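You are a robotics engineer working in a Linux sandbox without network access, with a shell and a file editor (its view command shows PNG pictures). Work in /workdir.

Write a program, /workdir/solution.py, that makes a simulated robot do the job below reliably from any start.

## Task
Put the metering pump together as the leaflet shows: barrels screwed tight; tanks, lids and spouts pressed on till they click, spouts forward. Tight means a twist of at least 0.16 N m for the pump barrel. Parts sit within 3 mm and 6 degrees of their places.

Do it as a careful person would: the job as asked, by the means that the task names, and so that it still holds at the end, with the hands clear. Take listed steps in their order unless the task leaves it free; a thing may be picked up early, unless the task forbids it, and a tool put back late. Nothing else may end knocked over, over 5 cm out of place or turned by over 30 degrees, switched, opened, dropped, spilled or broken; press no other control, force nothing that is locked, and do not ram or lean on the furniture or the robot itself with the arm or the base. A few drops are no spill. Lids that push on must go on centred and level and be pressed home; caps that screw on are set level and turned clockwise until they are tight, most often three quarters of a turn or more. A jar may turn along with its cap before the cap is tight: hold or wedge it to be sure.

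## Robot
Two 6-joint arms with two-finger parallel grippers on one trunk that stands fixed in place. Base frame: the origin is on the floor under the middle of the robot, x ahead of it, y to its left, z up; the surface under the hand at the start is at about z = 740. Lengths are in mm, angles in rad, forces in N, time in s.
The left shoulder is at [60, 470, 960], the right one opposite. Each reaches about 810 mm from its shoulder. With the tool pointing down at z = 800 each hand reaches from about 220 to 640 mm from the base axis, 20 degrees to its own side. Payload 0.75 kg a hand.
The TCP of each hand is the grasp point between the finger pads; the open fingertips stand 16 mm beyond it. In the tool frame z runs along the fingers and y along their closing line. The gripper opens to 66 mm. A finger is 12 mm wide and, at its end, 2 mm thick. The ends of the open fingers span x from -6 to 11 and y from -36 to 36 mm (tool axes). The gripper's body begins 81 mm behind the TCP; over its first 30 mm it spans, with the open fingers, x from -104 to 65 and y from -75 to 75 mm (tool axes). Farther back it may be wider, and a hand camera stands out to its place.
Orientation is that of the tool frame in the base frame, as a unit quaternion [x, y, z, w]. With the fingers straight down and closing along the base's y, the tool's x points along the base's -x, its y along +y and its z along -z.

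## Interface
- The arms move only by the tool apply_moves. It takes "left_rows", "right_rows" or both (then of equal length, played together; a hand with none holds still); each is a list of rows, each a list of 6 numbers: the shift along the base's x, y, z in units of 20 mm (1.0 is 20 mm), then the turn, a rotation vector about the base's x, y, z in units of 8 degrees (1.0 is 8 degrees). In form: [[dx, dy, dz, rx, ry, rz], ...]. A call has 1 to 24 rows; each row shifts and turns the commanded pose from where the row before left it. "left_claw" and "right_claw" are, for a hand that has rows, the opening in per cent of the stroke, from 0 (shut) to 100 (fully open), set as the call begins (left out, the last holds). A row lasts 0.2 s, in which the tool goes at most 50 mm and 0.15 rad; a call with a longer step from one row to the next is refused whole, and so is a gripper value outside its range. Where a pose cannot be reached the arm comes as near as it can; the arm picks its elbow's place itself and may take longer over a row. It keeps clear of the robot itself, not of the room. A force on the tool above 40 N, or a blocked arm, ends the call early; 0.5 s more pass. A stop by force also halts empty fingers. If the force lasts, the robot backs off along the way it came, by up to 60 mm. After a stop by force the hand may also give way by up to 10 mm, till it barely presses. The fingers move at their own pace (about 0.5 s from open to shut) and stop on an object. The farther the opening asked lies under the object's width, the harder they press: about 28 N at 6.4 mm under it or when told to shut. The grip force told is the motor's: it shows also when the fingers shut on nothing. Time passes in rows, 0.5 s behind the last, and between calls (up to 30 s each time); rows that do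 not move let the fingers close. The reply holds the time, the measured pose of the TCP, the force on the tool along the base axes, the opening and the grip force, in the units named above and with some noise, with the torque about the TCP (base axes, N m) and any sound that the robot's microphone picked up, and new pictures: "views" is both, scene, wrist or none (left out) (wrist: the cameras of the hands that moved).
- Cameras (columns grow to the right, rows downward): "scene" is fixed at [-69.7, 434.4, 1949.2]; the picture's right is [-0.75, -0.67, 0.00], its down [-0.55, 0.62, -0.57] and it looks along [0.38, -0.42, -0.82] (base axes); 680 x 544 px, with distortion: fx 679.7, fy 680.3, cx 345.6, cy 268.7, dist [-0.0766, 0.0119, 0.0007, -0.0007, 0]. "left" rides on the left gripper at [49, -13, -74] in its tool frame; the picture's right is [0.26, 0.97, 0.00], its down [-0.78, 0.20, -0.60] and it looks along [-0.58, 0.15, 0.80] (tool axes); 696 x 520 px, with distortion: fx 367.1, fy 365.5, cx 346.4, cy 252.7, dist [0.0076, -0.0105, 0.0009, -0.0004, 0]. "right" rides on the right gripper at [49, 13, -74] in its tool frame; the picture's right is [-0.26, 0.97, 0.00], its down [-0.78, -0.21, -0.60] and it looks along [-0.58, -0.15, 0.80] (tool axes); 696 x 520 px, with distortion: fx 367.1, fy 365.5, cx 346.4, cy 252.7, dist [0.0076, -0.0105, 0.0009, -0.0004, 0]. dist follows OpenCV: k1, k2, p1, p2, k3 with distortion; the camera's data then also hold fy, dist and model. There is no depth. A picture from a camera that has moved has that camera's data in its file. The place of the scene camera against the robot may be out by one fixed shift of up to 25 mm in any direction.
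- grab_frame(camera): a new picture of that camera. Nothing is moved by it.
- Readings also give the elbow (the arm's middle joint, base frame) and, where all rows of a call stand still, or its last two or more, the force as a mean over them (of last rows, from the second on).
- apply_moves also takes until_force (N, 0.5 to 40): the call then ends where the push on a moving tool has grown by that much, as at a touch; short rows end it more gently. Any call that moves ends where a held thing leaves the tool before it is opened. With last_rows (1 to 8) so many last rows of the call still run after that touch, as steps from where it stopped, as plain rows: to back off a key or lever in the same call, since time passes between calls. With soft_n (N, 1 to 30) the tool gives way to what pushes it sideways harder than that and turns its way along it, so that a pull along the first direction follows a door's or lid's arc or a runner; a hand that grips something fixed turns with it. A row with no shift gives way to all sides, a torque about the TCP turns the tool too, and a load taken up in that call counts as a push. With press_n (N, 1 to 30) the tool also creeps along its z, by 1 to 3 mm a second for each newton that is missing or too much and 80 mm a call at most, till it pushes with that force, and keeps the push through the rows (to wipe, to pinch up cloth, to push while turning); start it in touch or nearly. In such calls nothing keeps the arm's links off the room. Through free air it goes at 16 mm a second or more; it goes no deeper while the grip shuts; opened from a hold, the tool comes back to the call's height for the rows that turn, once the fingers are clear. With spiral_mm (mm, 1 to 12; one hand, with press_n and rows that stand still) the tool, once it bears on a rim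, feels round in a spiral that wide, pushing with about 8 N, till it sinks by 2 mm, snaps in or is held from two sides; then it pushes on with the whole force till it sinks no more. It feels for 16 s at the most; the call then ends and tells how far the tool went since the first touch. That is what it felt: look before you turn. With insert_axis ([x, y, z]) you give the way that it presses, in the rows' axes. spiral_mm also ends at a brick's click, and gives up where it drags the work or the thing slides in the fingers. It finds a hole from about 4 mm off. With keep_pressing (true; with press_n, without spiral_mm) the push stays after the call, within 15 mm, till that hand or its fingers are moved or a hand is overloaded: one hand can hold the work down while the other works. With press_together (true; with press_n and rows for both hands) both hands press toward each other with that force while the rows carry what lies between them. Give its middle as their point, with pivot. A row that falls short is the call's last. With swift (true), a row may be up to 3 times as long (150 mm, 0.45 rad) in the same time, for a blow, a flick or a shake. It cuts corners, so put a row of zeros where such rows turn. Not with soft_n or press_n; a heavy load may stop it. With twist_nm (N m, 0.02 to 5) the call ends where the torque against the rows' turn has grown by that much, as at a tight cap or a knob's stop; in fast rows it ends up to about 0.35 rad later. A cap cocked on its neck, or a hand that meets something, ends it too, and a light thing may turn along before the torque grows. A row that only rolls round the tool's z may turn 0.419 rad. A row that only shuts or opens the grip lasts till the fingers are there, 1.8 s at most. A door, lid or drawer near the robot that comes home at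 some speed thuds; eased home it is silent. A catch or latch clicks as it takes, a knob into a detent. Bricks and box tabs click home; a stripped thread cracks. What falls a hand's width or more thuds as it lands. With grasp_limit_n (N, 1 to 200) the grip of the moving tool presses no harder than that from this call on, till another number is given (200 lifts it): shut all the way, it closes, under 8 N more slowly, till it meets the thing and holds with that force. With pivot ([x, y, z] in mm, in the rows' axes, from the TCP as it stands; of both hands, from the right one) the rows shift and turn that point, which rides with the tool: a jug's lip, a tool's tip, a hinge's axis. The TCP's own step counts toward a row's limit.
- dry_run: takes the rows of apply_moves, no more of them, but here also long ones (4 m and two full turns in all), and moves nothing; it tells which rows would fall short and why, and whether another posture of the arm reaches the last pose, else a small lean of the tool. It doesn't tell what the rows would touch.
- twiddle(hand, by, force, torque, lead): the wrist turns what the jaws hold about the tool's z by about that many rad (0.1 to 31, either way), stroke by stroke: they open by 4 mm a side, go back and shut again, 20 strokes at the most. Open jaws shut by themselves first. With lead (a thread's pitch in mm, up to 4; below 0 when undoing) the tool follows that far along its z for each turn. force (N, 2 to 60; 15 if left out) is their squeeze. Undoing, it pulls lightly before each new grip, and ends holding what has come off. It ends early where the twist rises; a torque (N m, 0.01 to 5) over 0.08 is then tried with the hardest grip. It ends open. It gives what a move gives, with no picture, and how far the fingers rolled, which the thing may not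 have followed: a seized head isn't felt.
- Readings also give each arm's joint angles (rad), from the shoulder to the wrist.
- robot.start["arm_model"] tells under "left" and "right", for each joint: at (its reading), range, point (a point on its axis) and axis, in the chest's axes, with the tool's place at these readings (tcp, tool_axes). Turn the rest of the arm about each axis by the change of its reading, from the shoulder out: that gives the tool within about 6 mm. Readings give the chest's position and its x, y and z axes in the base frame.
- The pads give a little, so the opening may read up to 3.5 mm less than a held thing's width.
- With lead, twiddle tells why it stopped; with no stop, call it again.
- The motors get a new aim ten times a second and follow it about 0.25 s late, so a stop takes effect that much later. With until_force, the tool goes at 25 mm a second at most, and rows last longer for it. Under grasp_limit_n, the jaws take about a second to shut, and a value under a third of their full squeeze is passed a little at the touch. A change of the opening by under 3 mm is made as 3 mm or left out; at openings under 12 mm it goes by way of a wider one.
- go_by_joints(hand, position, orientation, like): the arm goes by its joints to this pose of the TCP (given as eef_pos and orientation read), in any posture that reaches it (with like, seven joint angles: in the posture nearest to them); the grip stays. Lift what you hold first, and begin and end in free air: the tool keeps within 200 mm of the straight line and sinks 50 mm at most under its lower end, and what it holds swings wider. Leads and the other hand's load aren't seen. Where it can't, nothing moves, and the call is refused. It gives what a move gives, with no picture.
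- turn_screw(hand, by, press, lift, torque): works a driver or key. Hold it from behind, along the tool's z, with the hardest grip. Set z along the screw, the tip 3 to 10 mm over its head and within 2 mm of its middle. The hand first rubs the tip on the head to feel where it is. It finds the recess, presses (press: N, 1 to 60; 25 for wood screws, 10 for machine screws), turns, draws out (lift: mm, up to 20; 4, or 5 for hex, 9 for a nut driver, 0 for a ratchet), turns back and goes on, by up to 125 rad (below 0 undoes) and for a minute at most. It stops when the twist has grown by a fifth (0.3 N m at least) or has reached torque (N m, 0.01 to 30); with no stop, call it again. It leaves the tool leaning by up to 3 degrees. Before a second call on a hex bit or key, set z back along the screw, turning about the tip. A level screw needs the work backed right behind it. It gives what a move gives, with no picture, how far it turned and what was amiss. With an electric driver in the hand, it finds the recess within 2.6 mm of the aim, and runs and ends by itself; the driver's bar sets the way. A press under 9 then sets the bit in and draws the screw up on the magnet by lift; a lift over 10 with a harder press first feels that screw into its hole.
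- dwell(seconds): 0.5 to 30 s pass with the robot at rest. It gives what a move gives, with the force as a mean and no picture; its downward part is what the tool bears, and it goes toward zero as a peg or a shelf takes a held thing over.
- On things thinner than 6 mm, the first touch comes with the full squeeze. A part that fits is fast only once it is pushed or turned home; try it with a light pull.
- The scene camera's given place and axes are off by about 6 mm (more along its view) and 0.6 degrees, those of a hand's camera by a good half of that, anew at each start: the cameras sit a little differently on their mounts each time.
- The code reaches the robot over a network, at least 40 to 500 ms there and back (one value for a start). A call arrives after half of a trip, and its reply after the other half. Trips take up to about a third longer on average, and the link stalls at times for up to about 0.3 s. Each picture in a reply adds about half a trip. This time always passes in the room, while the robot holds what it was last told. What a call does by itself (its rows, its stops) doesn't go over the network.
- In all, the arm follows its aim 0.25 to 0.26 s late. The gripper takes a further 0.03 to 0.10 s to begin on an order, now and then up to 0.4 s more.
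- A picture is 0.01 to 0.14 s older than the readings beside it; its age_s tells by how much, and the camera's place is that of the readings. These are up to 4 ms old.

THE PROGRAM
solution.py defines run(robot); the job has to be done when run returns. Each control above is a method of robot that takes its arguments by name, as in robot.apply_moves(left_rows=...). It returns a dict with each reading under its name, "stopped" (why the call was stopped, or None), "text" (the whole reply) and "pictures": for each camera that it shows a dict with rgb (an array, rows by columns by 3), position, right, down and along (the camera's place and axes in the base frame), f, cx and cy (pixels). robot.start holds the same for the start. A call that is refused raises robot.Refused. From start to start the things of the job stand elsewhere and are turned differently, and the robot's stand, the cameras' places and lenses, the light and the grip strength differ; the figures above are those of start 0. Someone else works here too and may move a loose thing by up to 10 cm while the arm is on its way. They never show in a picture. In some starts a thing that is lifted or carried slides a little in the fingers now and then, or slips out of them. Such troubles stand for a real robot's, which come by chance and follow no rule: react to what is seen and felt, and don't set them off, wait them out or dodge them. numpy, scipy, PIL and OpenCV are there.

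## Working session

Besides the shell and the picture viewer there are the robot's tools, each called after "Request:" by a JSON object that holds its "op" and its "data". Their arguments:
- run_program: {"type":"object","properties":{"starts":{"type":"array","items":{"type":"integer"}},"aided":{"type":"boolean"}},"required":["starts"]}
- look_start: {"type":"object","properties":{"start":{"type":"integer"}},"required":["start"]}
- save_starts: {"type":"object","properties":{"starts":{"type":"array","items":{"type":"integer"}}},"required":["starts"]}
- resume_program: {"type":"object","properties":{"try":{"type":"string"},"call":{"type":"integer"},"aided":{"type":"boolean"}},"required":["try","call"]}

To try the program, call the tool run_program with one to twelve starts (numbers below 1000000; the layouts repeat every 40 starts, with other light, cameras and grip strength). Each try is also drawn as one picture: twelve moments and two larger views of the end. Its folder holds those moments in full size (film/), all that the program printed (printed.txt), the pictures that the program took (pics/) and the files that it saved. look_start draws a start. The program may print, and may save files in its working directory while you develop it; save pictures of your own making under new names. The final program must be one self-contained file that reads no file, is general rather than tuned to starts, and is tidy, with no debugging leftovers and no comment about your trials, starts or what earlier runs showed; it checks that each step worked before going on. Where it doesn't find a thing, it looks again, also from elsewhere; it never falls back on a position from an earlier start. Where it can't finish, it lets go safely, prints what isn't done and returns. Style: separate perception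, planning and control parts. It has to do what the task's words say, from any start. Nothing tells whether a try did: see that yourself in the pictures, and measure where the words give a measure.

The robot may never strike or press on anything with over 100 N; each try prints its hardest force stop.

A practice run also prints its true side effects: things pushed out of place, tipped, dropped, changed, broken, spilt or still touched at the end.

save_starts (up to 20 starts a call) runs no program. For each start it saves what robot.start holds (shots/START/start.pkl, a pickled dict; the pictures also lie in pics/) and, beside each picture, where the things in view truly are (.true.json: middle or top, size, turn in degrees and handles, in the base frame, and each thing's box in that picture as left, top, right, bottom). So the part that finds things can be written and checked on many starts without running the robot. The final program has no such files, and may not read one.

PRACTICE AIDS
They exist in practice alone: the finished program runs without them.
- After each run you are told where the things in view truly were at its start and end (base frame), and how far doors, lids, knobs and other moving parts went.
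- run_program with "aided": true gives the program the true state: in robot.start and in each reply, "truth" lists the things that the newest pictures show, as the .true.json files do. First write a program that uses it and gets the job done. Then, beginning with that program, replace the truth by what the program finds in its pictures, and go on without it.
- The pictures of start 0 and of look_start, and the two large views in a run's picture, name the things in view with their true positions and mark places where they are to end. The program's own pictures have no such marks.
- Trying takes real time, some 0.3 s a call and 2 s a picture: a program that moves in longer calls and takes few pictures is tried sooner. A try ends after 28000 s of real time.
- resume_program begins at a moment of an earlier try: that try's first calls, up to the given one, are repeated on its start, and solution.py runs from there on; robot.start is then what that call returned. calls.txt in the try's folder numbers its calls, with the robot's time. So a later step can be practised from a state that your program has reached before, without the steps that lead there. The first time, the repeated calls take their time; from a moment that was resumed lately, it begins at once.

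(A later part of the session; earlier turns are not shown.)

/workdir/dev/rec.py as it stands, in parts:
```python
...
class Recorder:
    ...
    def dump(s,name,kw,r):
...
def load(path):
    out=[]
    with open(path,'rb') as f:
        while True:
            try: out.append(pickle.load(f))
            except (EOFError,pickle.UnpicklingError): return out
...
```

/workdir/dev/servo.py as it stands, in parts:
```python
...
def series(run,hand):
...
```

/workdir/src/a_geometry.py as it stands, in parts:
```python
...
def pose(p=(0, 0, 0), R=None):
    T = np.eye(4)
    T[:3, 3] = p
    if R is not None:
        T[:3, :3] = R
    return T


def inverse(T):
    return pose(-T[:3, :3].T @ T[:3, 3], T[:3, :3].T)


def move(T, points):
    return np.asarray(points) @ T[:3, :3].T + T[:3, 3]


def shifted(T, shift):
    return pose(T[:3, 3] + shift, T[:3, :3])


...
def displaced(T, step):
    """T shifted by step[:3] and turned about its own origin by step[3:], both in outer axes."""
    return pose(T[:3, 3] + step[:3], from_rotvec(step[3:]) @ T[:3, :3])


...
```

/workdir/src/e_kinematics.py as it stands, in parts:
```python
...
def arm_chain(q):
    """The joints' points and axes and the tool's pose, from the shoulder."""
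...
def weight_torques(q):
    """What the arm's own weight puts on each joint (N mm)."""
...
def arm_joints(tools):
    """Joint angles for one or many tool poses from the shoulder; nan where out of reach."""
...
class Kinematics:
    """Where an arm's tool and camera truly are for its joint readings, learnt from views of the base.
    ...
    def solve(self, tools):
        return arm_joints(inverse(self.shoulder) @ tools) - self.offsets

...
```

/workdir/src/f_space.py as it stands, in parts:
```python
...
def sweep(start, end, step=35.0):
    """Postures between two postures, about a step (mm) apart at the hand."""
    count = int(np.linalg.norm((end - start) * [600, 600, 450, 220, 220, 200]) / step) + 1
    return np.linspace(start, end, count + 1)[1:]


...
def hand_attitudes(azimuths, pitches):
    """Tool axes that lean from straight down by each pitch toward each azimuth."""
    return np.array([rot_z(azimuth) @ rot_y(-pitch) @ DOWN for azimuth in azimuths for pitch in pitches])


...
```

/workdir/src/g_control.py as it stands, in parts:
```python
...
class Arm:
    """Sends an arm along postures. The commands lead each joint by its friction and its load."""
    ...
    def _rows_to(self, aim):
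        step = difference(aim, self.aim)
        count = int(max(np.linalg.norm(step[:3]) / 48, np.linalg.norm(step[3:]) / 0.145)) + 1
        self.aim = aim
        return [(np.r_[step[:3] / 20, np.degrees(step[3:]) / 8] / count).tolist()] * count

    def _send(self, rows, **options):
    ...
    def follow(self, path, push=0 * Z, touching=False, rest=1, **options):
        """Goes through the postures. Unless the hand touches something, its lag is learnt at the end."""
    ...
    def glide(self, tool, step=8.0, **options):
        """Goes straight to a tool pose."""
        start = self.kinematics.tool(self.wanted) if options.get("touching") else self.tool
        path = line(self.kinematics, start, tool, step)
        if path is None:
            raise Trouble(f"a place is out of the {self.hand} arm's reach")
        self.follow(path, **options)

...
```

```bash
cd /workdir && cat > dev/exp11.py <<'E'
import sys; sys.path.insert(0,'/workdir/dev')
from rec import *
from g_control import *
def run(robot):
    robot=Recorder(robot); arms=[Arm(robot,h) for h in ('left','right')]; out=[]
    for a in arms: a.follow(sweep(a.q,a.parked))
    for a,p,az,pitch in ((arms[0],[430,100,930],-30,20),):
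        T=pose(p,hand_attitudes([math.radians(az)],[math.radians(pitch)])[0]); q=a.kinematics.solve(T)
        a.follow(sweep(a.q,q))
        def go(tag,step,still=2):
            aim=displaced(a.aim,np.array(step,float)); a._send(a._rows_to(aim)+[[0.]*6]*still); out.append((a.hand,tag,a.q.copy(),a.aim.copy(),a.force,a.torque,a.reply['text']))
        for k in range(10): go('zero',[0]*6)
        for tag,step,n in (('x',[.2,0,0,0,0,0],36),('z',[0,0,-.4,0,0,0],45),('rz',[0,0,0,0,0,.0008],36),('ry',[0,0,0,0,.0008,0],36)):
            for k in range(n): go(tag,step)
        a.follow(sweep(a.q,a.parked))
    pickle.dump(out,open('out.pkl','wb'))
E
cp dev/exp11.py solution.py
```

```text
(no output)
```

Request:
{"op": "run_program", "data": {"starts": [20], "aided": true}}

```text
start 20: the program ran to its end; ended at 235 s after 168 calls; force stops 0; side effects: none; picture: runs/018_start20/film.png
truly, at the start (base frame, mm): strainer middle [600.0, -399.0, 767.0], turned -77.0 degrees; piston middle [420.0, -250.0, 795.0], turned 90.0 degrees; strainer middle [527.0, -419.0, 767.0], turned -85.0 degrees; piston middle [420.0, -310.0, 795.0], turned 90.0 degrees; yoke middle [513.0, 235.0, 770.0], turned 102.0 degrees; resin tank middle [624.0, 131.0, 797.0], turned -137.0 degrees; tank lid middle [670.0, 272.0, 759.0], turned -7.0 degrees; pump barrel middle [484.0, -194.0, 779.0], turned 0.0 degrees; spout middle [405.0, 325.0, 785.0], turned -155.0 degrees; hardener tank middle [620.0, -213.0, 797.0], turned -175.0 degrees; tank lid middle [539.0, -259.0, 759.0], turned 80.0 degrees; pump barrel middle [478.0, -413.0, 779.0], turned -115.0 degrees; spout middle [563.0, 346.0, 785.0], turned 135.0 degrees; pump base middle [485.0, -50.0, 770.0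], turned -90.0 degrees; green carrying board middle [520.0, -50.0, 751.0], turned -90.0 degrees
truly, at the end (base frame, mm): strainer middle [600.0, -399.0, 767.0], turned -77.0 degrees; strainer middle [527.0, -419.0, 767.0], turned -85.0 degrees; piston middle [420.0, -310.0, 795.0], turned 90.0 degrees; yoke middle [513.0, 235.0, 770.0], turned 102.0 degrees; resin tank middle [624.0, 131.0, 797.0], turned -137.0 degrees; tank lid middle [670.0, 272.0, 759.0], turned -7.0 degrees; pump barrel middle [484.0, -194.0, 779.0], turned 0.0 degrees; spout middle [405.0, 325.0, 785.0], turned -155.0 degrees; hardener tank middle [620.0, -213.0, 797.0], turned -175.0 degrees; tank lid middle [539.0, -259.0, 759.0], turned 80.0 degrees; pump barrel middle [478.0, -413.0, 779.0], turned -115.0 degrees; spout middle [563.0, 346.0, 785.0], turned 135.0 degrees
```

```bash
cd /workdir/dev && cat > an12.py <<'E'
from rec import *
from g_control import *
import glob
O=pickle.load(open(sorted(glob.glob('/workdir/runs/*/out.pkl'))[-1],'rb')); o0=O[0]
f=lambda v,w=5: ' '.join(f'{x:{w}.1f}' for x in v)
for o in O:
    print(f'{o[1]:4}','aim',f((arm_joints(o[3])-arm_joints(o0[3]))*1e3),'| q',f((o[2]-o0[2])*1e3),'| F',f(o[4],4))
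print(O[3][-1][:500])
E
python an12.py | awk 'NR<=10&&NR%2==0 || NR>10&&NR<=130'
```

```text
zero aim   0.0   0.0   0.0   0.0   0.0   0.0 | q  -0.4   0.9  -2.4   0.2   0.0  -0.1 | F -6.4  7.5 -0.1
zero aim   0.0   0.0   0.0   0.0   0.0   0.0 | q  -0.8   1.5  -4.4   1.0  -0.0  -0.4 | F -5.1  6.0  0.1
zero aim   0.0   0.0   0.0   0.0   0.0   0.0 | q  -0.6   2.3  -5.0   1.0  -1.6  -0.4 | F -4.1  5.2  0.4
zero aim   0.0   0.0   0.0   0.0   0.0   0.0 | q  -1.0   3.1  -6.5   1.1  -1.5  -0.6 | F -3.5  4.2  0.5
zero aim   0.0   0.0   0.0   0.0   0.0   0.0 | q  -1.8   3.6  -7.0   0.9  -1.9  -0.8 | F -3.0  3.7  0.8
x    aim   0.3   0.4  -0.7  -0.2   0.2   0.4 | q  -1.8   3.8  -7.3   0.9  -2.1  -0.8 | F -2.7  3.4  0.8
x    aim   0.6   0.9  -1.4  -0.3   0.4   0.9 | q  -1.9   4.1  -7.4   0.9  -2.2  -0.8 | F -2.7  3.4  0.8
x    aim   1.0   1.3  -2.1  -0.5   0.7   1.3 | q  -1.9   5.0  -8.7   0.8  -1.5  -0.8 | F -3.2  3.5  1.2
x    aim   1.3   1.8  -2.8  -0.7   0.9   1.7 | q  -1.9   5.2  -9.0   0.9  -1.7  -0.8 | F -5.8  6.1 -0.4
x    aim   1.6   2.2  -3.5  -0.8   1.1   2.1 | q  -1.7   5.7 -10.2   1.3  -1.7  -0.6 | F -6.0  6.3 -0.5
x    aim   1.9   2.7  -4.3  -1.0   1.3   2.5 | q  -1.6   5.9 -10.7   1.3  -1.9  -0.6 | F -5.5  5.6 -0.1
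x    aim   2.2   3.1  -5.0  -1.1   1.6   3.0 | q  -1.6   6.3 -11.2   1.4  -2.0  -0.6 | F -4.1  4.3  0.5
x    aim   2.6   3.6  -5.7  -1.3   1.8   3.4 | q  -1.5   6.5 -11.3   1.4  -2.2  -0.6 | F -1.8  2.0  1.7
x    aim   2.9   4.0  -6.4  -1.5   2.0   3.8 | q  -1.1   7.2 -11.7   1.0  -2.0  -0.5 | F -5.0  4.8  0.8
x    aim   3.2   4.4  -7.1  -1.6   2.2   4.2 | q  -1.0   7.5 -12.5   1.0  -2.5  -0.5 | F -5.0  4.9  0.3
x    aim   3.5   4.9  -7.8  -1.8   2.5   4.7 | q  -0.7   7.9 -12.8   1.1  -2.7  -0.4 | F -4.9  4.9  0.4
x    aim   3.8   5.3  -8.5  -2.0   2.7   5.1 | q  -0.5   8.5 -13.5   1.2  -3.2  -0.4 | F -4.4  4.4  0.8
x    aim   4.2   5.8  -9.2  -2.1   2.9   5.5 | q  -0.2   8.7 -14.2   1.6  -2.3  -0.3 | F -6.8  6.9 -0.6
x    aim   4.5   6.2 -10.0  -2.3   3.1   5.9 | q  -0.1   9.2 -15.4   1.6  -1.9  -0.3 | F -7.1  6.7 -0.7
x    aim   4.8   6.7 -10.7  -2.4   3.4   6.4 | q   0.0   9.4 -15.9   1.6  -2.1  -0.2 | F -6.0  6.2 -0.5
x    aim   5.1   7.1 -11.4  -2.6   3.6   6.8 | q  -0.0  10.3 -17.3   1.3  -1.8  -0.1 | F -6.0  5.5 -0.8
x    aim   5.4   7.6 -12.1  -2.8   3.8   7.2 | q   0.3  10.6 -17.8   1.0  -2.0  -0.7 | F -4.4  3.7  0.7
x    aim   5.7   8.0 -12.8  -2.9   4.1   7.6 | q   0.6  10.9 -17.9   0.6  -2.2  -0.6 | F -3.9  3.5  0.7
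x    aim   6.1   8.5 -13.5  -3.1   4.3   8.0 | q   0.7  11.2 -18.0   0.7  -2.3  -0.6 | F -4.0  3.5  0.5
x    aim   6.4   8.9 -14.3  -3.2   4.5   8.5 | q   1.0  13.4 -19.1   0.9  -2.1   1.5 | F -7.2  6.6 -1.0
x    aim   6.7   9.4 -15.0  -3.4   4.7   8.9 | q   1.1  13.6 -19.6   1.2  -2.5   1.5 | F -6.3  6.3 -0.4
x    aim   7.0   9.8 -15.7  -3.6   5.0   9.3 | q   1.3  14.2 -20.6   1.2  -2.0   1.6 | F -4.6  4.1  0.2
x    aim   7.3  10.3 -16.4  -3.7   5.2   9.7 | q   1.8  14.2 -20.8   0.0  -2.0   2.0 | F -7.7  7.2 -1.2
x    aim   7.6  10.7 -17.1  -3.9   5.4  10.1 | q   2.0  14.8 -22.2   0.1  -1.7   2.1 | F -7.0  6.7 -1.2
x    aim   8.0  11.2 -17.9  -4.1   5.7  10.6 | q   3.6  15.3 -23.4  -0.2  -1.8   4.7 | F -5.6  5.2 -0.6
x    aim   8.3  11.6 -18.6  -4.2   5.9  11.0 | q   3.7  15.8 -24.2  -0.2  -1.2   4.7 | F -4.9  4.7 -0.5
x    aim   8.6  12.1 -19.3  -4.4   6.1  11.4 | q   3.9  16.3 -25.2  -0.1  -0.2   4.8 | F -5.2  4.9 -0.4
x    aim   8.9  12.5 -20.0  -4.5   6.4  11.8 | q   4.2  16.4 -25.3  -0.4  -0.4   4.9 | F -4.4  4.4 -0.3
x    aim   9.2  13.0 -20.8  -4.7   6.6  12.2 | q   4.2  16.7 -25.3  -0.4   0.0   4.9 | F -5.0  4.8 -0.2
x    aim   9.5  13.4 -21.5  -4.9   6.8  12.7 | q   4.3  17.1 -25.8  -0.4   0.2   5.0 | F -4.8  4.8 -0.2
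x    aim   9.9  13.9 -22.2  -5.0   7.1  13.1 | q   4.6  17.3 -26.1  -0.3  -0.0   5.0 | F -4.6  4.5 -0.1
x    aim  10.2  14.3 -22.9  -5.2   7.3  13.5 | q   4.7  17.8 -27.0  -0.3   0.6   5.1 | F -5.2  4.6 -0.5
x    aim  10.5  14.8 -23.7  -5.3   7.5  13.9 | q   5.3  18.9 -27.7  -1.5   1.4   6.8 | F -8.1  8.0 -1.3
x    aim  10.8  15.2 -24.4  -5.5   7.8  14.3 | q   5.6  19.6 -29.6  -1.4   1.6   6.9 | F -7.3  7.0 -1.0
x    aim  11.1  15.7 -25.1  -5.7   8.0  14.7 | q   5.9  19.7 -29.9  -1.4   1.0   7.0 | F -6.7  6.5 -0.9
x    aim  11.4  16.1 -25.8  -5.8   8.2  15.2 | q   6.0  20.3 -31.3  -1.4   1.6   7.1 | F -6.2  5.5 -0.7
z    aim  11.4  16.5 -25.1  -5.7   7.1  15.0 | q   6.2  20.5 -31.8  -1.6   1.4   6.6 | F -5.4  5.4 -0.4
z    aim  11.4  16.9 -24.3  -5.6   6.0  14.8 | q   6.4  20.8 -32.3  -1.6   1.6   6.6 | F -4.3  3.4  0.9
z    aim  11.4  17.3 -23.6  -5.5   4.8  14.6 | q   6.6  21.0 -32.4  -2.0   1.2   6.6 | F -3.7  2.7  1.1
z    aim  11.4  17.7 -22.8  -5.4   3.7  14.4 | q   6.7  21.3 -32.5  -1.9   1.1   6.7 | F -3.3  3.0  1.1
z    aim  11.4  18.1 -22.1  -5.3   2.5  14.3 | q   6.8  22.2 -33.2  -1.9   0.9   6.7 | F -2.5  1.9  2.1
z    aim  11.4  18.5 -21.4  -5.2   1.4  14.1 | q   7.2  22.5 -32.6  -1.8   0.2   6.8 | F -2.5  1.9  2.0
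z    aim  11.4  18.9 -20.6  -5.1   0.3  13.9 | q   7.3  22.9 -32.7  -1.7  -0.0   6.8 | F -2.2  1.8  2.0
z    aim  11.4  19.4 -19.9  -5.0  -0.9  13.7 | q   7.5  23.1 -32.4  -1.8  -2.0   6.9 | F -0.2 -0.8  3.0
z    aim  11.4  19.8 -19.1  -4.8  -2.0  13.5 | q   7.8  23.1 -31.4  -2.0  -5.4   8.5 | F  0.5 -0.7  3.1
z    aim  11.4  20.2 -18.4  -4.7  -3.1  13.4 | q   8.0  23.7 -31.2  -2.1  -5.0   8.3 | F -0.3 -0.4  3.0
z    aim  11.4  20.6 -17.7  -4.6  -4.3  13.2 | q   7.9  24.6 -30.8  -2.1  -5.3   8.3 | F -0.6  0.2  2.9
z    aim  11.4  21.0 -16.9  -4.5  -5.4  13.0 | q   8.0  24.4 -29.5  -2.0  -6.7   8.3 | F -0.8 -0.0  2.6
z    aim  11.4  21.4 -16.2  -4.4  -6.5  12.8 | q   8.2  24.9 -29.4  -2.0  -6.9   8.3 | F -0.8  0.7  2.7
z    aim  11.4  21.8 -15.5  -4.3  -7.7  12.6 | q   8.3  25.6 -29.2  -2.0  -8.7   8.3 | F  0.1 -0.5  3.2
z    aim  11.4  22.2 -14.8  -4.2  -8.8  12.5 | q   8.6  25.9 -28.6  -1.8  -9.2   8.3 | F -0.3 -0.6  3.0
z    aim  11.4  22.7 -14.0  -4.1  -9.9  12.3 | q   8.8  26.3 -28.3  -1.8  -9.3   8.3 | F -0.6  0.1  2.6
z    aim  11.4  23.1 -13.3  -4.0 -11.1  12.1 | q   8.6  26.1 -27.3  -2.2 -12.4   8.4 | F  1.5 -1.7  3.4
z    aim  11.4  23.5 -12.6  -3.8 -12.2  11.9 | q   8.5  26.2 -25.9  -1.9 -12.7   8.2 | F  1.6 -2.2  3.4
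z    aim  11.4  23.9 -11.9  -3.7 -13.3  11.7 | q   8.7  27.2 -25.5  -1.9 -13.8   8.2 | F -0.6  0.0  3.1
z    aim  11.4  24.4 -11.2  -3.6 -14.5  11.6 | q   8.8  27.7 -25.0  -1.8 -14.2   8.2 | F -1.4  1.1  2.7
z    aim  11.4  24.8 -10.4  -3.5 -15.6  11.4 | q   8.8  27.7 -25.0  -1.8 -14.2   8.2 | F -1.2  1.3  2.5
z    aim  11.4  25.2  -9.7  -3.4 -16.7  11.2 | q   8.8  28.0 -24.0  -1.9 -19.4   8.3 | F  0.9 -1.3  3.7
z    aim  11.4  25.6  -9.0  -3.3 -17.9  11.0 | q   8.8  28.4 -23.1  -2.1 -20.0   8.2 | F  1.1 -1.4  3.4
z    aim  11.4  26.1  -8.3  -3.2 -19.0  10.8 | q   8.8  28.8 -22.7  -2.2 -20.1   8.2 | F  0.6 -0.7  2.9
z    aim  11.4  26.5  -7.6  -3.0 -20.1  10.6 | q   8.7  29.3 -21.8  -1.8 -21.4   8.7 | F -0.1 -0.1  3.3
z    aim  11.4  26.9  -6.9  -2.9 -21.2  10.5 | q   8.9  29.6 -20.8  -1.8 -22.7   8.7 | F -0.5 -0.1  3.0
z    aim  11.4  27.4  -6.2  -2.8 -22.4  10.3 | q   9.3  30.7 -20.5  -1.7 -24.2   8.8 | F -0.4  0.4  3.0
z    aim  11.4  27.8  -5.5  -2.7 -23.5  10.1 | q   9.5  30.9 -19.5  -1.8 -25.1   8.8 | F -0.8 -0.0  2.9
z    aim  11.4  28.2  -4.8  -2.6 -24.6   9.9 | q   9.1  31.7 -19.7  -1.8 -24.9   8.8 | F -0.5  0.0  2.9
z    aim  11.4  28.7  -4.1  -2.5 -25.7   9.7 | q   8.8  32.3 -19.1  -1.3 -28.3   7.2 | F  2.2 -1.9  3.8
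z    aim  11.4  29.1  -3.4  -2.4 -26.9   9.5 | q   9.7  32.5 -17.4  -1.1 -30.0   7.3 | F  1.4 -1.9  3.6
z    aim  11.4  29.6  -2.7  -2.2 -28.0   9.3 | q   9.5  33.3 -17.4  -1.0 -29.2   7.3 | F  0.7 -0.8  3.5
z    aim  11.4  30.0  -2.0  -2.1 -29.1   9.2 | q   9.1  33.2 -16.3  -0.4 -29.9   7.0 | F  0.7 -0.9  3.0
z    aim  11.4  30.4  -1.4  -2.0 -30.2   9.0 | q   9.1  33.3 -15.2  -0.4 -31.1   7.0 | F  1.5 -0.8  3.4
z    aim  11.4  30.9  -0.7  -1.9 -31.4   8.8 | q   8.8  33.0 -13.8  -0.3 -31.6   6.8 | F -1.6  2.1  2.3
z    aim  11.4  31.3   0.0  -1.8 -32.5   8.6 | q   8.8  33.5 -13.7  -0.3 -31.8   6.8 | F -1.1  1.6  2.7
z    aim  11.4  31.8   0.7  -1.6 -33.6   8.4 | q   8.9  35.0 -13.9  -0.3 -34.6   6.8 | F -0.3  0.5  2.9
z    aim  11.4  32.2   1.4  -1.5 -34.7   8.2 | q   8.9  35.4 -13.4  -0.3 -34.7   6.8 | F -0.6  0.8  3.0
z    aim  11.4  32.7   2.1  -1.4 -35.8   8.0 | q   9.1  35.6 -12.4  -0.2 -35.6   6.8 | F -0.6  0.7  2.8
z    aim  11.4  33.1   2.7  -1.3 -37.0   7.9 | q   9.0  36.0 -10.1  -0.4 -40.0   7.2 | F  2.3 -1.9  3.5
z    aim  11.4  33.6   3.4  -1.2 -38.1   7.7 | q   9.0  36.2  -9.3  -0.5 -39.9   7.2 | F  1.2 -0.8  3.0
z    aim  11.4  34.0   4.1  -1.1 -39.2   7.5 | q   8.9  36.8  -8.9   0.0 -40.8   7.1 | F -0.7  0.4  2.6
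z    aim  11.4  34.5   4.7  -0.9 -40.3   7.3 | q   9.1  37.0  -8.4  -0.1 -40.7   7.2 | F -0.2 -0.1  2.5
z    aim  11.4  34.9   5.4  -0.8 -41.4   7.1 | q   9.4  38.3  -8.1   0.1 -43.1   5.2 | F  0.2 -0.0  3.1
z    aim  11.4  35.4   6.1  -0.7 -42.5   6.9 | q   9.3  38.4  -7.0   0.2 -43.8   5.1 | F -0.3  0.4  3.2
rz   aim  11.3  35.5   6.0  -0.3 -42.4   5.8 | q   9.1  39.2  -6.8   0.2 -44.2   5.0 | F -0.5  0.8  2.6
rz   aim  11.2  35.5   5.9   0.1 -42.2   4.7 | q   9.0  39.9  -6.9   0.2 -43.7   5.6 | F -0.2  0.9  2.9
rz   aim  11.1  35.6   5.8   0.5 -42.1   3.6 | q   9.3  40.4  -6.9  -0.0 -43.6   5.7 | F -1.3  0.7  2.3
rz   aim  11.0  35.6   5.7   0.9 -42.0   2.5 | q   9.0  40.4  -5.8   1.3 -44.3   5.3 | F -0.7  0.9  2.1
rz   aim  10.8  35.7   5.7   1.3 -41.8   1.3 | q   8.7  40.6  -5.5   1.9 -44.4   5.2 | F -0.9  1.4  2.6
rz   aim  10.7  35.7   5.6   1.7 -41.7   0.2 | q   7.6  40.8  -5.0  13.2 -45.7 -10.5 | F -0.4  1.3  2.1
rz   aim  10.6  35.8   5.5   2.1 -41.5  -0.9 | q   7.2  40.9  -4.7  13.4 -45.6 -10.7 | F -0.3  1.3  1.7
rz   aim  10.5  35.8   5.4   2.5 -41.4  -2.0 | q   7.1  41.5  -4.6  13.4 -45.6 -10.8 | F -0.3  1.1  1.8
rz   aim  10.4  35.9   5.3   2.9 -41.2  -3.1 | q   6.9  41.8  -4.5  13.3 -45.3 -10.2 | F -0.6  1.4  1.5
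rz   aim  10.2  35.9   5.2   3.3 -41.1  -4.2 | q   6.7  41.9  -4.1  13.3 -45.8 -10.3 | F -0.5  1.8  1.6
rz   aim  10.1  36.0   5.2   3.7 -40.9  -5.3 | q   6.6  42.1  -3.9  13.2 -45.9 -10.3 | F -0.6  1.6  1.4
rz   aim  10.0  36.0   5.1   4.1 -40.8  -6.4 | q   6.6  42.4  -3.7  13.6 -45.9 -11.8 | F -1.0  1.3  1.2
rz   aim   9.9  36.1   5.0   4.5 -40.6  -7.6 | q   6.4  42.4  -3.5  13.6 -45.9 -11.8 | F -0.7  1.4  1.4
rz   aim   9.8  36.1   4.9   4.9 -40.5  -8.7 | q   6.5  43.3  -3.8  14.2 -45.7 -20.6 | F  1.3 -1.3  2.2
rz   aim   9.6  36.2   4.8   5.3 -40.3  -9.8 | q   6.3  43.2  -3.1  14.1 -45.5 -20.7 | F  1.2 -1.0  2.1
rz   aim   9.5  36.2   4.7   5.7 -40.2 -10.9 | q   6.3  42.9  -2.1  14.1 -46.1 -20.7 | F  0.6 -0.7  2.4
rz   aim   9.4  36.3   4.6   6.2 -40.0 -12.0 | q   6.3  43.0  -1.3  13.7 -47.0 -20.9 | F  0.4 -0.5  1.6
rz   aim   9.3  36.3   4.5   6.6 -39.9 -13.1 | q   6.3  43.4  -0.9  13.6 -47.1 -20.9 | F  0.1 -0.0  2.0
rz   aim   9.2  36.4   4.5   6.9 -39.7 -14.2 | q   5.8  43.7  -0.9  15.4 -47.0 -21.1 | F -0.1  0.3  1.5
rz   aim   9.0  36.5   4.4   7.3 -39.6 -15.3 | q   5.7  43.9  -0.7  15.4 -47.0 -21.2 | F  0.2  0.2  1.6
rz   aim   8.9  36.5   4.3   7.7 -39.4 -16.4 | q   5.7  43.8   0.1  15.4 -47.9 -21.2 | F -0.3  0.7  1.4
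rz   aim   8.8  36.6   4.2   8.1 -39.3 -17.5 | q   5.9  44.9  -1.1  15.4 -47.8 -26.7 | F -2.8  3.3 -0.1
rz   aim   8.7  36.6   4.1   8.5 -39.1 -18.6 | q   5.8  45.2  -1.7  15.4 -47.6 -26.7 | F -3.5  3.4 -0.2
rz   aim   8.6  36.7   4.0   8.9 -39.0 -19.8 | q   5.9  45.5  -2.5  15.4 -46.5 -26.7 | F -2.7  3.0  0.1
rz   aim   8.4  36.7   3.9   9.3 -38.8 -20.9 | q   5.8  45.6  -2.7  15.4 -46.6 -26.7 | F -2.4  2.8 -0.0
rz   aim   8.3  36.8   3.8   9.7 -38.7 -22.0 | q   5.9  45.9  -2.8  15.4 -46.7 -26.7 | F -2.4  2.8  0.1
rz   aim   8.2  36.8   3.7  10.1 -38.5 -23.1 | q   5.9  46.3  -3.5  15.4 -46.1 -26.7 | F -2.1  2.7  0.2
rz   aim   8.1  36.9   3.7  10.5 -38.3 -24.2 | q   5.8  46.4  -3.7  15.5 -45.5 -26.6 | F -2.1  2.6  0.3
rz   aim   8.0  36.9   3.6  10.9 -38.2 -25.3 | q   5.8  46.6  -3.7  15.5 -45.6 -26.6 | F -1.8  2.2  0.0
rz   aim   7.8  37.0   3.5  11.3 -38.0 -26.4 | q   5.8  46.6  -3.7  15.5 -45.6 -26.6 | F -2.2  2.2  0.6
rz   aim   7.7  37.1   3.4  11.7 -37.9 -27.5 | q   5.7  46.6  -3.7  15.9 -45.5 -33.5 | F -3.5  3.9 -0.2
rz   aim   7.6  37.1   3.3  12.1 -37.7 -28.6 | q   5.7  47.4  -5.1  15.9 -44.2 -33.5 | F -3.3  3.7 -0.3
rz   aim   7.5  37.2   3.2  12.5 -37.6 -29.7 | q   5.8  47.7  -5.6  15.9 -44.0 -33.4 | F -3.1  3.2  0.0
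rz   aim   7.4  37.2   3.1  12.9 -37.4 -30.8 | q   5.8  47.7  -5.6  15.9 -44.0 -33.4 | F -2.6  3.3  0.1
rz   aim   7.2  37.3   3.0  13.3 -37.2 -31.9 | q   5.8  47.8  -5.5  15.9 -44.1 -33.4 | F -2.3  2.4  0.2
rz   aim   7.1  37.3   2.9  13.7 -37.1 -33.0 | q   5.8  48.0  -5.8  16.0 -44.3 -33.4 | F -2.2  2.3  0.1
ry   aim   7.4  37.6   2.3  12.8 -36.3 -32.3 | q   5.8  48.0  -5.8  16.0 -44.3 -33.4 | F -2.1  2.4  0.4
ry   aim   7.6  37.9   1.7  11.9 -35.4 -31.6 | q   5.8  48.2  -5.8  16.0 -44.3 -33.4 | F -1.8  2.4  0.4
ry   aim   7.8  38.1   1.1  11.0 -34.6 -30.9 | q   5.8  48.2  -5.8  16.0 -44.3 -33.4 | F -1.7  2.0  0.2
```

```bash
cd /workdir && cat > dev/exp12.py <<'E'
import sys; sys.path.insert(0,'/workdir/dev')
from rec import *
from g_control import *
def descend(a,point,place,n,step,gain,flip):
    K=a.kinematics; errs=[]
    band=a.FRICTION+a.GEAR_LOSS*np.abs(weight_torques(a.q)/a.STIFFNESS)
    A=arm_joints(a.aim); A[3:]-=a.way[3:]*band[3:]; way=a.way[:3].copy(); lead=(A-a.q)[:3]
    for k in range(n):
        here=move(a.tool,point); points,axes,_=arm_chain(a.q+K.offsets)
        J=np.cross(axes[:3]@K.shoulder[:3,:3].T,here-move(K.shoulder,points[:3])).T
        dq=np.linalg.solve(J,(place-here)*[1,1,0]-Z*step)
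        turn=(dq*way<=0)&(np.abs(dq)>[0.0004,0.0005,0.0008])
        new=np.where(turn,np.sign(dq),way); lead=lead+(new-way)*band[:3]*flip; way=new
        moving=dq*way>0
        A[:3]=np.where(moving,a.q[:3]+dq+lead,A[:3])
        a._send(a._rows_to(arm_chain(A)[2]))
        lead=np.where(moving,lead+gain*((A-a.q)[:3]-lead),lead)
        errs.append(np.r_[move(a.tool,point)-place,a.q])
    a.way[:3]=way; a.wanted=a.q
    return errs
def run(robot):
    robot=Recorder(robot); arms=[Arm(robot,h) for h in ('left','right')]; out=[]; rng=np.random.default_rng(0)
    for a in arms: a.follow(sweep(a.q,a.parked))
    for a,p,az,pitch in ((arms[0],[430,0,900],-30,10),(arms[1],[500,-90,900],45,35),(arms[1],[480,30,900],70,50)):
        T=pose(p,hand_attitudes([math.radians(az)],[math.radians(pitch)])[0]); q=a.kinematics.solve(T)
        a.follow(sweep(a.q,q)); point=move(inverse(T),np.array(p)-40*Z); place=move(T,point)
        for tag,n,step,gain,flip in (('A',12,1.2,0.7,0.85),('B',14,0.8,0.4,0.85),('C',9,2.0,0.7,0.85)):
            for k in range(4):
                a.glide(shifted(T,np.r_[rng.uniform(-30,30,2),35]),step=15); a.glide(shifted(T,Z*25),step=15); a.glide(shifted(T,Z*14))
                e0=np.r_[move(a.tool,point)-place,a.q]
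                out.append((a.hand+str(pitch),tag,np.array([e0]+descend(a,point,place,n,step,gain,flip))))
        a.follow(sweep(a.q,a.parked))
    pickle.dump(out,open('out.pkl','wb'))
E
cp dev/exp12.py solution.py
cat > dev/an13.py <<'E'
from rec import *
import glob
f=lambda v,w=4: ' '.join(f'{x:{w}.1f}' for x in v)
for run in sys.argv[1:]:
    O=pickle.load(open(f'/workdir/runs/{run}/out.pkl','rb'))
    for key in dict.fromkeys(o[:2] for o in O):
        E=np.array([o[2] for o in O if o[:2]==key]); r=np.linalg.norm(E[:,:,:2],axis=2)
        print(run[-2:],*key,'rms',f(np.sqrt((r**2).mean(0))),'| dz',f(-np.diff(E[0,:,2])),'| wrist',f((np.abs(np.diff(E[:,2:,6:],axis=1))).sum(1).mean(0)*1e3))
E
```

```text
(no output)
```

Request:
{"op": "run_program", "data": {"starts": [15,20], "aided": true}}

```text
start 15: the program crashed; ended at 18 s after 5 calls; force stops 0; side effects: none; picture: runs/019_start15/film.png
truly, at the start (base frame, mm): strainer middle [526.0, -303.0, 767.0], turned 102.0 degrees; piston middle [370.0, -250.0, 795.0], turned 90.0 degrees; strainer middle [626.0, -367.0, 767.0], turned 64.0 degrees; piston middle [370.0, -310.0, 795.0], turned 90.0 degrees; yoke middle [430.0, 336.0, 770.0], turned 104.0 degrees; resin tank middle [628.0, 132.0, 797.0], turned -3.0 degrees; tank lid middle [566.0, 313.0, 759.0], turned 36.0 degrees; pump barrel middle [472.0, 142.0, 779.0], turned -92.0 degrees; spout middle [366.0, 358.0, 785.0], turned 173.0 degrees; hardener tank middle [579.0, -431.0, 797.0], turned -157.0 degrees; tank lid middle [508.0, -210.0, 759.0], turned 25.0 degrees; pump barrel middle [493.0, -444.0, 779.0], turned -150.0 degrees; spout middle [563.0, 193.0, 785.0], turned 155.0 degrees; pump base middle [435.0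, -50.0, 770.0], turned -90.0 degrees; green carrying board middle [470.0, -50.0, 751.0], turned -90.0 degrees
truly, at the end (base frame, mm): strainer middle [526.0, -303.0, 767.0], turned 102.0 degrees; piston middle [370.0, -250.0, 795.0], turned 90.0 degrees; strainer middle [626.0, -367.0, 767.0], turned 64.0 degrees; piston middle [370.0, -310.0, 795.0], turned 90.0 degrees; yoke middle [430.0, 336.0, 770.0], turned 104.0 degrees; resin tank middle [628.0, 132.0, 797.0], turned -3.0 degrees; tank lid middle [566.0, 313.0, 759.0], turned 36.0 degrees; pump barrel middle [472.0, 142.0, 779.0], turned -92.0 degrees; spout middle [366.0, 358.0, 785.0], turned 173.0 degrees; hardener tank middle [579.0, -431.0, 797.0], turned -157.0 degrees; tank lid middle [508.0, -210.0, 759.0], turned 25.0 degrees; pump barrel middle [493.0, -444.0, 779.0], turned -150.0 degrees; spout middle [563.0, 193.0, 785.0], turned 155.0 degrees; pump base middle [435.0, -50.0, 770.0], turned -90.0 degrees; green carrying board middle [470.0, -50.0, 751.0], turned -90.0 degrees; pump leaflet middle [825.0, -14.0, 873.0], turned -107.0 degrees
Traceback (most recent call last):
  File "solution.py", line 29, in run
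    a.glide(shifted(T,np.r_[rng.uniform(-30,30,2),35]),step=15); a.glide(shifted(T,Z*25),step=15); a.glide(shifted(T,Z*14))
    ~~~~~~~^^^^^^^^^^^^^^^^^^^^^^^^^^^^^^^^^^^^^^^^^^^^^^^^^^^^
  File "/workdir/src/g_control.py", line 110, in glide
    raise Trouble(f"a place is out of the {self.hand} arm's reach")
g_control.Trouble: a place is out of the left arm's reach

start 20: the program crashed; ended at 20 s after 5 calls; force stops 0; side effects: none; picture: runs/019_start20/film.png
truly, at the start (base frame, mm): strainer middle [600.0, -399.0, 767.0], turned -77.0 degrees; piston middle [420.0, -250.0, 795.0], turned 90.0 degrees; strainer middle [527.0, -419.0, 767.0], turned -85.0 degrees; piston middle [420.0, -310.0, 795.0], turned 90.0 degrees; yoke middle [513.0, 235.0, 770.0], turned 102.0 degrees; resin tank middle [624.0, 131.0, 797.0], turned -137.0 degrees; tank lid middle [670.0, 272.0, 759.0], turned -7.0 degrees; pump barrel middle [484.0, -194.0, 779.0], turned 0.0 degrees; spout middle [405.0, 325.0, 785.0], turned -155.0 degrees; hardener tank middle [620.0, -213.0, 797.0], turned -175.0 degrees; tank lid middle [539.0, -259.0, 759.0], turned 80.0 degrees; pump barrel middle [478.0, -413.0, 779.0], turned -115.0 degrees; spout middle [563.0, 346.0, 785.0], turned 135.0 degrees; pump base middle [485.0, -50.0, 770.0], turned -90.0 degrees; green carrying board middle [520.0, -50.0, 751.0], turned -90.0 degrees
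truly, at the end (base frame, mm): strainer middle [600.0, -399.0, 767.0], turned -77.0 degrees; strainer middle [527.0, -419.0, 767.0], turned -85.0 degrees; piston middle [420.0, -310.0, 795.0], turned 90.0 degrees; yoke middle [513.0, 235.0, 770.0], turned 102.0 degrees; resin tank middle [624.0, 131.0, 797.0], turned -137.0 degrees; tank lid middle [670.0, 272.0, 759.0], turned -7.0 degrees; pump barrel middle [484.0, -194.0, 779.0], turned 0.0 degrees; spout middle [405.0, 325.0, 785.0], turned -155.0 degrees; hardener tank middle [620.0, -213.0, 797.0], turned -175.0 degrees; tank lid middle [539.0, -259.0, 759.0], turned 80.0 degrees; pump barrel middle [478.0, -413.0, 779.0], turned -115.0 degrees; spout middle [563.0, 346.0, 785.0], turned 135.0 degrees; pump base middle [485.0, -50.0, 770.0], turned -90.0 degrees; green carrying board middle [520.0, -50.0, 751.0], turned -90.0 degrees; pump leaflet middle [815.0, -124.0, 873.0], turned -87.0 degrees
Traceback (most recent call last):
  File "solution.py", line 29, in run
    a.glide(shifted(T,np.r_[rng.uniform(-30,30,2),35]),step=15); a.glide(shifted(T,Z*25),step=15); a.glide(shifted(T,Z*14))
    ~~~~~~~^^^^^^^^^^^^^^^^^^^^^^^^^^^^^^^^^^^^^^^^^^^^^^^^^^^^
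  File "/workdir/src/g_control.py", line 110, in glide
    raise Trouble(f"a place is out of the {self.hand} arm's reach")
g_control.Trouble: a place is out of the left arm's reach
```

```bash
cd /workdir/dev && python an13.py 019_start15 019_start20
```

```text
Traceback (most recent call last):
  File "/workdir/dev/an13.py", line 5, in <module>
    O=pickle.load(open(f'/workdir/runs/{run}/out.pkl','rb'))
                  ~~~~^^^^^^^^^^^^^^^^^^^^^^^^^^^^^^^^^^^^^
FileNotFoundError: [Errno 2] No such file or directory: '/workdir/runs/019_start15/out.pkl'
```

```bash
cd /workdir && sed -i 's/\[430,0,900\]/[420,20,880]/; s/np.r_\[rng.uniform(-30,30,2),35\]/np.r_[rng.uniform(-15,15,2),35]/; s/\[480,30,900\],70,50/[480,20,880],65,45/' dev/exp12.py && cp dev/exp12.py solution.py && cd src && python -c "
from g_control import *
for o,p,az,pitch in ((470,[420,20,880],-30,10),(-470,[500,-90,900],45,35),(-470,[480,20,880],65,45)):
    K=Kinematics(pose([60,o,960]),pose()); T=pose(p,hand_attitudes([math.radians(az)],[math.radians(pitch)])[0]); print(K.solve(T).round(2),K.solve(shifted(T,[15,-15*np.sign(o),35])).round(2))
"
```

```text
[-0.92  0.76  1.01  0.07  1.21 -0.42] [-0.91  0.85  0.72  0.07  1.41 -0.4 ]
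[ 0.69  0.5   1.52  0.11  0.51 -0.17] [ 0.7   0.53  1.35  0.08  0.66 -0.14]
[ 0.79  0.71  1.31  0.6   0.44 -0.8 ] [ 0.79  0.73  1.13  0.46  0.57 -0.65]
```

Request:
{"op": "run_program", "data": {"starts": [15,20], "aided": true}}

```text
start 15: the program ran to its end; ended at 522 s after 541 calls; force stops 0; side effects: none; picture: runs/020_start15/film.png
truly, at the start (base frame, mm): strainer middle [526.0, -303.0, 767.0], turned 102.0 degrees; piston middle [370.0, -250.0, 795.0], turned 90.0 degrees; strainer middle [626.0, -367.0, 767.0], turned 64.0 degrees; piston middle [370.0, -310.0, 795.0], turned 90.0 degrees; yoke middle [430.0, 336.0, 770.0], turned 104.0 degrees; resin tank middle [628.0, 132.0, 797.0], turned -3.0 degrees; tank lid middle [566.0, 313.0, 759.0], turned 36.0 degrees; pump barrel middle [472.0, 142.0, 779.0], turned -92.0 degrees; spout middle [366.0, 358.0, 785.0], turned 173.0 degrees; hardener tank middle [579.0, -431.0, 797.0], turned -157.0 degrees; tank lid middle [508.0, -210.0, 759.0], turned 25.0 degrees; pump barrel middle [493.0, -444.0, 779.0], turned -150.0 degrees; spout middle [563.0, 193.0, 785.0], turned 155.0 degrees; pump base middle [435.0, -50.0, 770.0], turned -90.0 degrees; green carrying board middle [470.0, -50.0, 751.0], turned -90.0 degrees
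truly, at the end (base frame, mm): strainer middle [526.0, -303.0, 767.0], turned 102.0 degrees; piston middle [370.0, -250.0, 795.0], turned 90.0 degrees; strainer middle [626.0, -367.0, 767.0], turned 64.0 degrees; piston middle [370.0, -310.0, 795.0], turned 90.0 degrees; yoke middle [430.0, 336.0, 770.0], turned 104.0 degrees; resin tank middle [628.0, 132.0, 797.0], turned -3.0 degrees; tank lid middle [566.0, 313.0, 759.0], turned 36.0 degrees; pump barrel middle [472.0, 142.0, 779.0], turned -92.0 degrees; spout middle [366.0, 358.0, 785.0], turned 173.0 degrees; hardener tank middle [579.0, -431.0, 797.0], turned -157.0 degrees; tank lid middle [508.0, -210.0, 759.0], turned 25.0 degrees; pump barrel middle [493.0, -444.0, 779.0], turned -150.0 degrees; spout middle [563.0, 193.0, 785.0], turned 155.0 degrees

start 20: the program ran to its end; ended at 599 s after 541 calls; force stops 0; side effects: none; picture: runs/020_start20/film.png
truly, at the start (base frame, mm): strainer middle [600.0, -399.0, 767.0], turned -77.0 degrees; piston middle [420.0, -250.0, 795.0], turned 90.0 degrees; strainer middle [527.0, -419.0, 767.0], turned -85.0 degrees; piston middle [420.0, -310.0, 795.0], turned 90.0 degrees; yoke middle [513.0, 235.0, 770.0], turned 102.0 degrees; resin tank middle [624.0, 131.0, 797.0], turned -137.0 degrees; tank lid middle [670.0, 272.0, 759.0], turned -7.0 degrees; pump barrel middle [484.0, -194.0, 779.0], turned 0.0 degrees; spout middle [405.0, 325.0, 785.0], turned -155.0 degrees; hardener tank middle [620.0, -213.0, 797.0], turned -175.0 degrees; tank lid middle [539.0, -259.0, 759.0], turned 80.0 degrees; pump barrel middle [478.0, -413.0, 779.0], turned -115.0 degrees; spout middle [563.0, 346.0, 785.0], turned 135.0 degrees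; pump base middle [485.0, -50.0, 770.0], turned -90.0 degrees; green carrying board middle [520.0, -50.0, 751.0], turned -90.0 degrees
truly, at the end (base frame, mm): strainer middle [600.0, -399.0, 767.0], turned -77.0 degrees; strainer middle [527.0, -419.0, 767.0], turned -85.0 degrees; piston middle [420.0, -310.0, 795.0], turned 90.0 degrees; yoke middle [513.0, 235.0, 770.0], turned 102.0 degrees; resin tank middle [624.0, 131.0, 797.0], turned -137.0 degrees; tank lid middle [670.0, 272.0, 759.0], turned -7.0 degrees; pump barrel middle [484.0, -194.0, 779.0], turned 0.0 degrees; spout middle [405.0, 325.0, 785.0], turned -155.0 degrees; hardener tank middle [620.0, -213.0, 797.0], turned -175.0 degrees; tank lid middle [539.0, -259.0, 759.0], turned 80.0 degrees; pump barrel middle [478.0, -413.0, 779.0], turned -115.0 degrees; spout middle [563.0, 346.0, 785.0], turned 135.0 degrees
```

```bash
cd /workdir/dev && python an13.py 020_start15 020_start20
```

```text
15 left10 A rms  1.8  1.7  0.9  1.7  1.3  1.0  0.6  0.6  0.5  0.7  1.3  0.9  1.4 | dz  3.3  0.8 -0.2  1.5  3.6  0.8  0.1  3.3  1.0  4.1 -1.8  0.9 | wrist  8.4 24.2  8.8
15 left10 B rms  1.2  1.2  1.4  1.4  1.1  2.2  1.9  0.9  1.0  1.0  1.7  1.5  1.0  1.0  1.3 | dz  0.6  0.2  0.2  2.4  1.5  5.1 -0.5 -0.2  2.0 -1.2  0.1  0.1  0.8  3.6 | wrist  7.6 43.3  6.5
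15 left10 C rms  1.6  1.6  1.5  0.9  1.1  1.1  0.7  1.8  0.9  0.8 | dz  2.7  1.1  0.9  4.3  0.2  0.4  0.6  0.5  4.9 | wrist  5.4 11.1  2.3
15 right35 A rms  1.3  1.1  1.2  1.1  1.1  0.6  1.4  1.6  1.1  0.8  1.2  1.2  0.9 | dz -0.2  4.8  4.2  0.7  4.0 -1.0  2.9 -1.7  2.6  0.3 -0.1  0.1 | wrist 34.4 22.0 40.2
15 right35 B rms  1.5  1.3  1.0  0.9  1.9  1.4  1.1  0.8  1.1  1.3  1.1  1.0  1.3  1.1  1.1 | dz  0.6  0.1  0.3 -1.8 -0.2  0.2  1.6  1.9 -0.9  0.4  1.4  2.4 -0.8 -0.3 | wrist 32.3 18.9 37.9
15 right35 C rms  1.0  1.4  1.4  1.6  0.7  0.9  1.0  1.0  1.0  1.1 | dz -0.5  3.4 -0.2  2.3  2.0  2.6  1.2  0.9  0.5 | wrist 20.6 11.2 21.9
15 right45 A rms  1.4  1.3  1.2  0.9  1.3  0.7  0.7  0.7  1.0  1.1  0.9  1.0  0.8 | dz  3.1 -1.3  2.2  5.0  0.5  1.1  2.8  0.8  0.8  1.9  0.9 -0.2 | wrist 45.7 17.2 42.1
15 right45 B rms  1.6  1.4  1.3  1.0  0.7  0.6  1.9  0.9  1.1  1.6  1.4  1.0  1.2  0.7  0.9 | dz -0.4  5.2 -0.6 -0.1 -0.3  3.4 -0.4 -0.1  1.6  0.8  0.1 -0.2  2.7 -2.2 | wrist 51.2 19.9 53.8
15 right45 C rms  2.7  1.3  0.8  1.0  1.5  1.0  1.1  1.9  1.2  1.2 | dz  1.5  3.9 -0.6  2.1  3.9  1.2  0.1  3.3 -0.1 | wrist 33.3 14.5 39.6
20 left10 A rms  0.8  1.3  0.9  0.8  0.9  0.8  1.5  1.1  0.9  0.9  1.4  0.7  1.3 | dz  1.9  1.7  0.7 -0.0  0.3  3.6  2.4  0.3 -0.3  2.0  1.1  0.1 | wrist  9.1 30.5  7.3
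20 left10 B rms  0.9  1.5  1.0  0.8  0.7  1.1  1.2  0.7  0.8  0.7  0.5  1.2  1.6  1.5  1.0 | dz  3.6  1.2  0.5  1.2  0.0  0.2  2.5  1.3  0.4 -0.0 -0.1  0.1  3.6  0.3 | wrist 11.1 25.2  7.0
20 left10 C rms  1.1  1.2  0.7  0.8  1.4  1.0  0.7  1.0  1.0  0.7 | dz  1.7  2.1  0.9 -0.2  0.8  5.6  2.7  1.2  2.9 | wrist  4.1 24.4  5.0
20 right35 A rms  1.0  1.0  0.9  0.9  0.9  0.9  0.7  1.0  1.5  1.1  0.9  1.0  1.2 | dz  2.3  3.2  2.2  0.6  0.8  0.7 -0.1  4.3  0.3  2.1  0.1  0.6 | wrist 36.3 16.2 48.8
20 right35 B rms  0.8  1.0  1.2  1.0  0.9  1.0  1.3  0.6  0.9  0.9  0.7  1.6  0.9  0.7  0.5 | dz  1.3  0.2 -0.0  2.8  0.5 -0.8  1.4  0.8  2.0  0.4  0.5  2.1 -0.0 -0.0 | wrist 36.6 23.0 49.2
20 right35 C rms  1.1  0.7  0.9  1.1  0.5  0.7  1.1  0.6  0.7  1.0 | dz  1.1  1.6  0.4  2.2  2.0  1.0  2.7  2.4  1.8 | wrist 13.1 12.5 22.0
20 right45 A rms  0.9  0.6  0.8  0.7  0.8  0.9  1.1  0.6  1.1  0.9  0.7  1.0  0.8 | dz  0.3  1.8 -0.4  0.6  2.5  0.3  0.3  2.1  0.4  0.0  1.7  1.5 | wrist 69.7 15.9 82.6
20 right45 B rms  0.7  1.0  0.7  0.8  0.7  0.6  0.5  0.7  0.9  1.1  0.9  1.0  0.6  0.7  1.0 | dz  0.4  0.5  0.7  1.2  0.9 -0.3  1.0  0.6  1.0  1.3 -0.1  1.1  2.1  0.7 | wrist 45.8 20.1 52.8
20 right45 C rms  0.6  0.8  1.7  0.6  1.7  1.0  1.1  0.7  0.7  0.9 | dz  2.1  1.5  1.0  5.5  2.1  1.5  3.2  0.6  1.7 | wrist 54.0 13.7 56.7
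```

```bash
cd /workdir/dev && cat > an14.py <<'E'
from servo import *
from scipy.ndimage import uniform_filter1d
def cart(run,hand):
    S=series(run,hand); S=[s for s in S if len(s['path'])<=3]
    A=np.array([s['path'][-1] for s in S]); Q=np.array([s['q'] for s in S]); T=np.array([arm_chain(a)[2] for a in A]); return A,Q,T
for run,hand in (('020_start15','right'),('020_start20','right'),('020_start15','left'),('018_start20','left')):
    A,Q,T=cart(run,hand); E=Q-A; E=E-uniform_filter1d(E,9,axis=0); R=Rotation.from_matrix(T[:,:3,:3]); quat=R.as_quat(); quat*=np.sign(quat[:,1:2])
    C={**{f'p{i}':T[:,i,3]/200 for i in range(3)},**{f'quat{i}':quat[:,i] for i in range(4)},**{f'j{i}':A[:,i] for i in range(6)},
       **{f'rv{i}':R.as_rotvec()[:,i] for i in range(3)},**{f'R{i}{j}':T[:,i,j] for i in range(3) for j in range(3)},
       **{f'{c}{i}':np.unwrap(R.as_euler(c)[:,i]) for c in ('xyz','XYZ','ZYZ') for i in range(3)}}
    P=1/np.linspace(1/0.03,1/0.0015,6000); res=[]
    for k,c in C.items():
        W=np.exp(2j*np.pi*c[:,None]/P); r=np.abs(E.T@W)/np.sqrt((E**2).sum(0)[:,None]*len(c)/2)
        j,i=np.unravel_index(r.argmax(),r.shape); res.append((round(r.max(),2),k,'joint',int(j),round(float(P[i]),5)))
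    print(run,hand,len(A),E.std(0)*1e3); [print('   ',x) for x in sorted(res,reverse=True)[:6]]
E
python an14.py
```

```text
020_start15 right 302 [ 2.27 10.81  6.85  4.51  2.89  5.11]
    (np.float64(0.79), 'j0', 'joint', 0, 0.01342)
    (np.float64(0.55), 'R11', 'joint', 0, 0.01469)
    (np.float64(0.54), 'j2', 'joint', 2, 0.02873)
    (np.float64(0.53), 'R10', 'joint', 1, 0.02944)
    (np.float64(0.53), 'R01', 'joint', 0, 0.01107)
    (np.float64(0.52), 'quat1', 'joint', 1, 0.01451)
020_start20 right 302 [2.14 6.96 5.73 4.8  2.36 5.44]
    (np.float64(0.84), 'j0', 'joint', 0, 0.01177)
    (np.float64(0.72), 'j2', 'joint', 2, 0.02864)
    (np.float64(0.57), 'R11', 'joint', 0, 0.01474)
    (np.float64(0.56), 'R01', 'joint', 0, 0.01052)
    (np.float64(0.55), 'p0', 'joint', 0, 0.01674)
    (np.float64(0.54), 'quat0', 'joint', 0, 0.0082)
020_start15 left 150 [ 2.1  13.26  8.37  1.37  4.27  1.64]
    (np.float64(0.78), 'j0', 'joint', 0, 0.01248)
    (np.float64(0.72), 'quat2', 'joint', 1, 0.02284)
    (np.float64(0.72), 'R22', 'joint', 1, 0.01231)
    (np.float64(0.71), 'xyz0', 'joint', 1, 0.02981)
    (np.float64(0.71), 'quat3', 'joint', 1, 0.03)
    (np.float64(0.71), 'R21', 'joint', 1, 0.02944)
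018_start20 left 163 [0.27 0.29 0.59 1.46 1.36 1.63]
    (np.float64(0.42), 'j5', 'joint', 5, 0.00878)
    (np.float64(0.4), 'R00', 'joint', 5, 0.00308)
    (np.float64(0.39), 'rv2', 'joint', 5, 0.00166)
    (np.float64(0.35), 'rv1', 'joint', 5, 0.00211)
    (np.float64(0.35), 'j4', 'joint', 5, 0.00152)
    (np.float64(0.34), 'xyz2', 'joint', 5, 0.00647)
```

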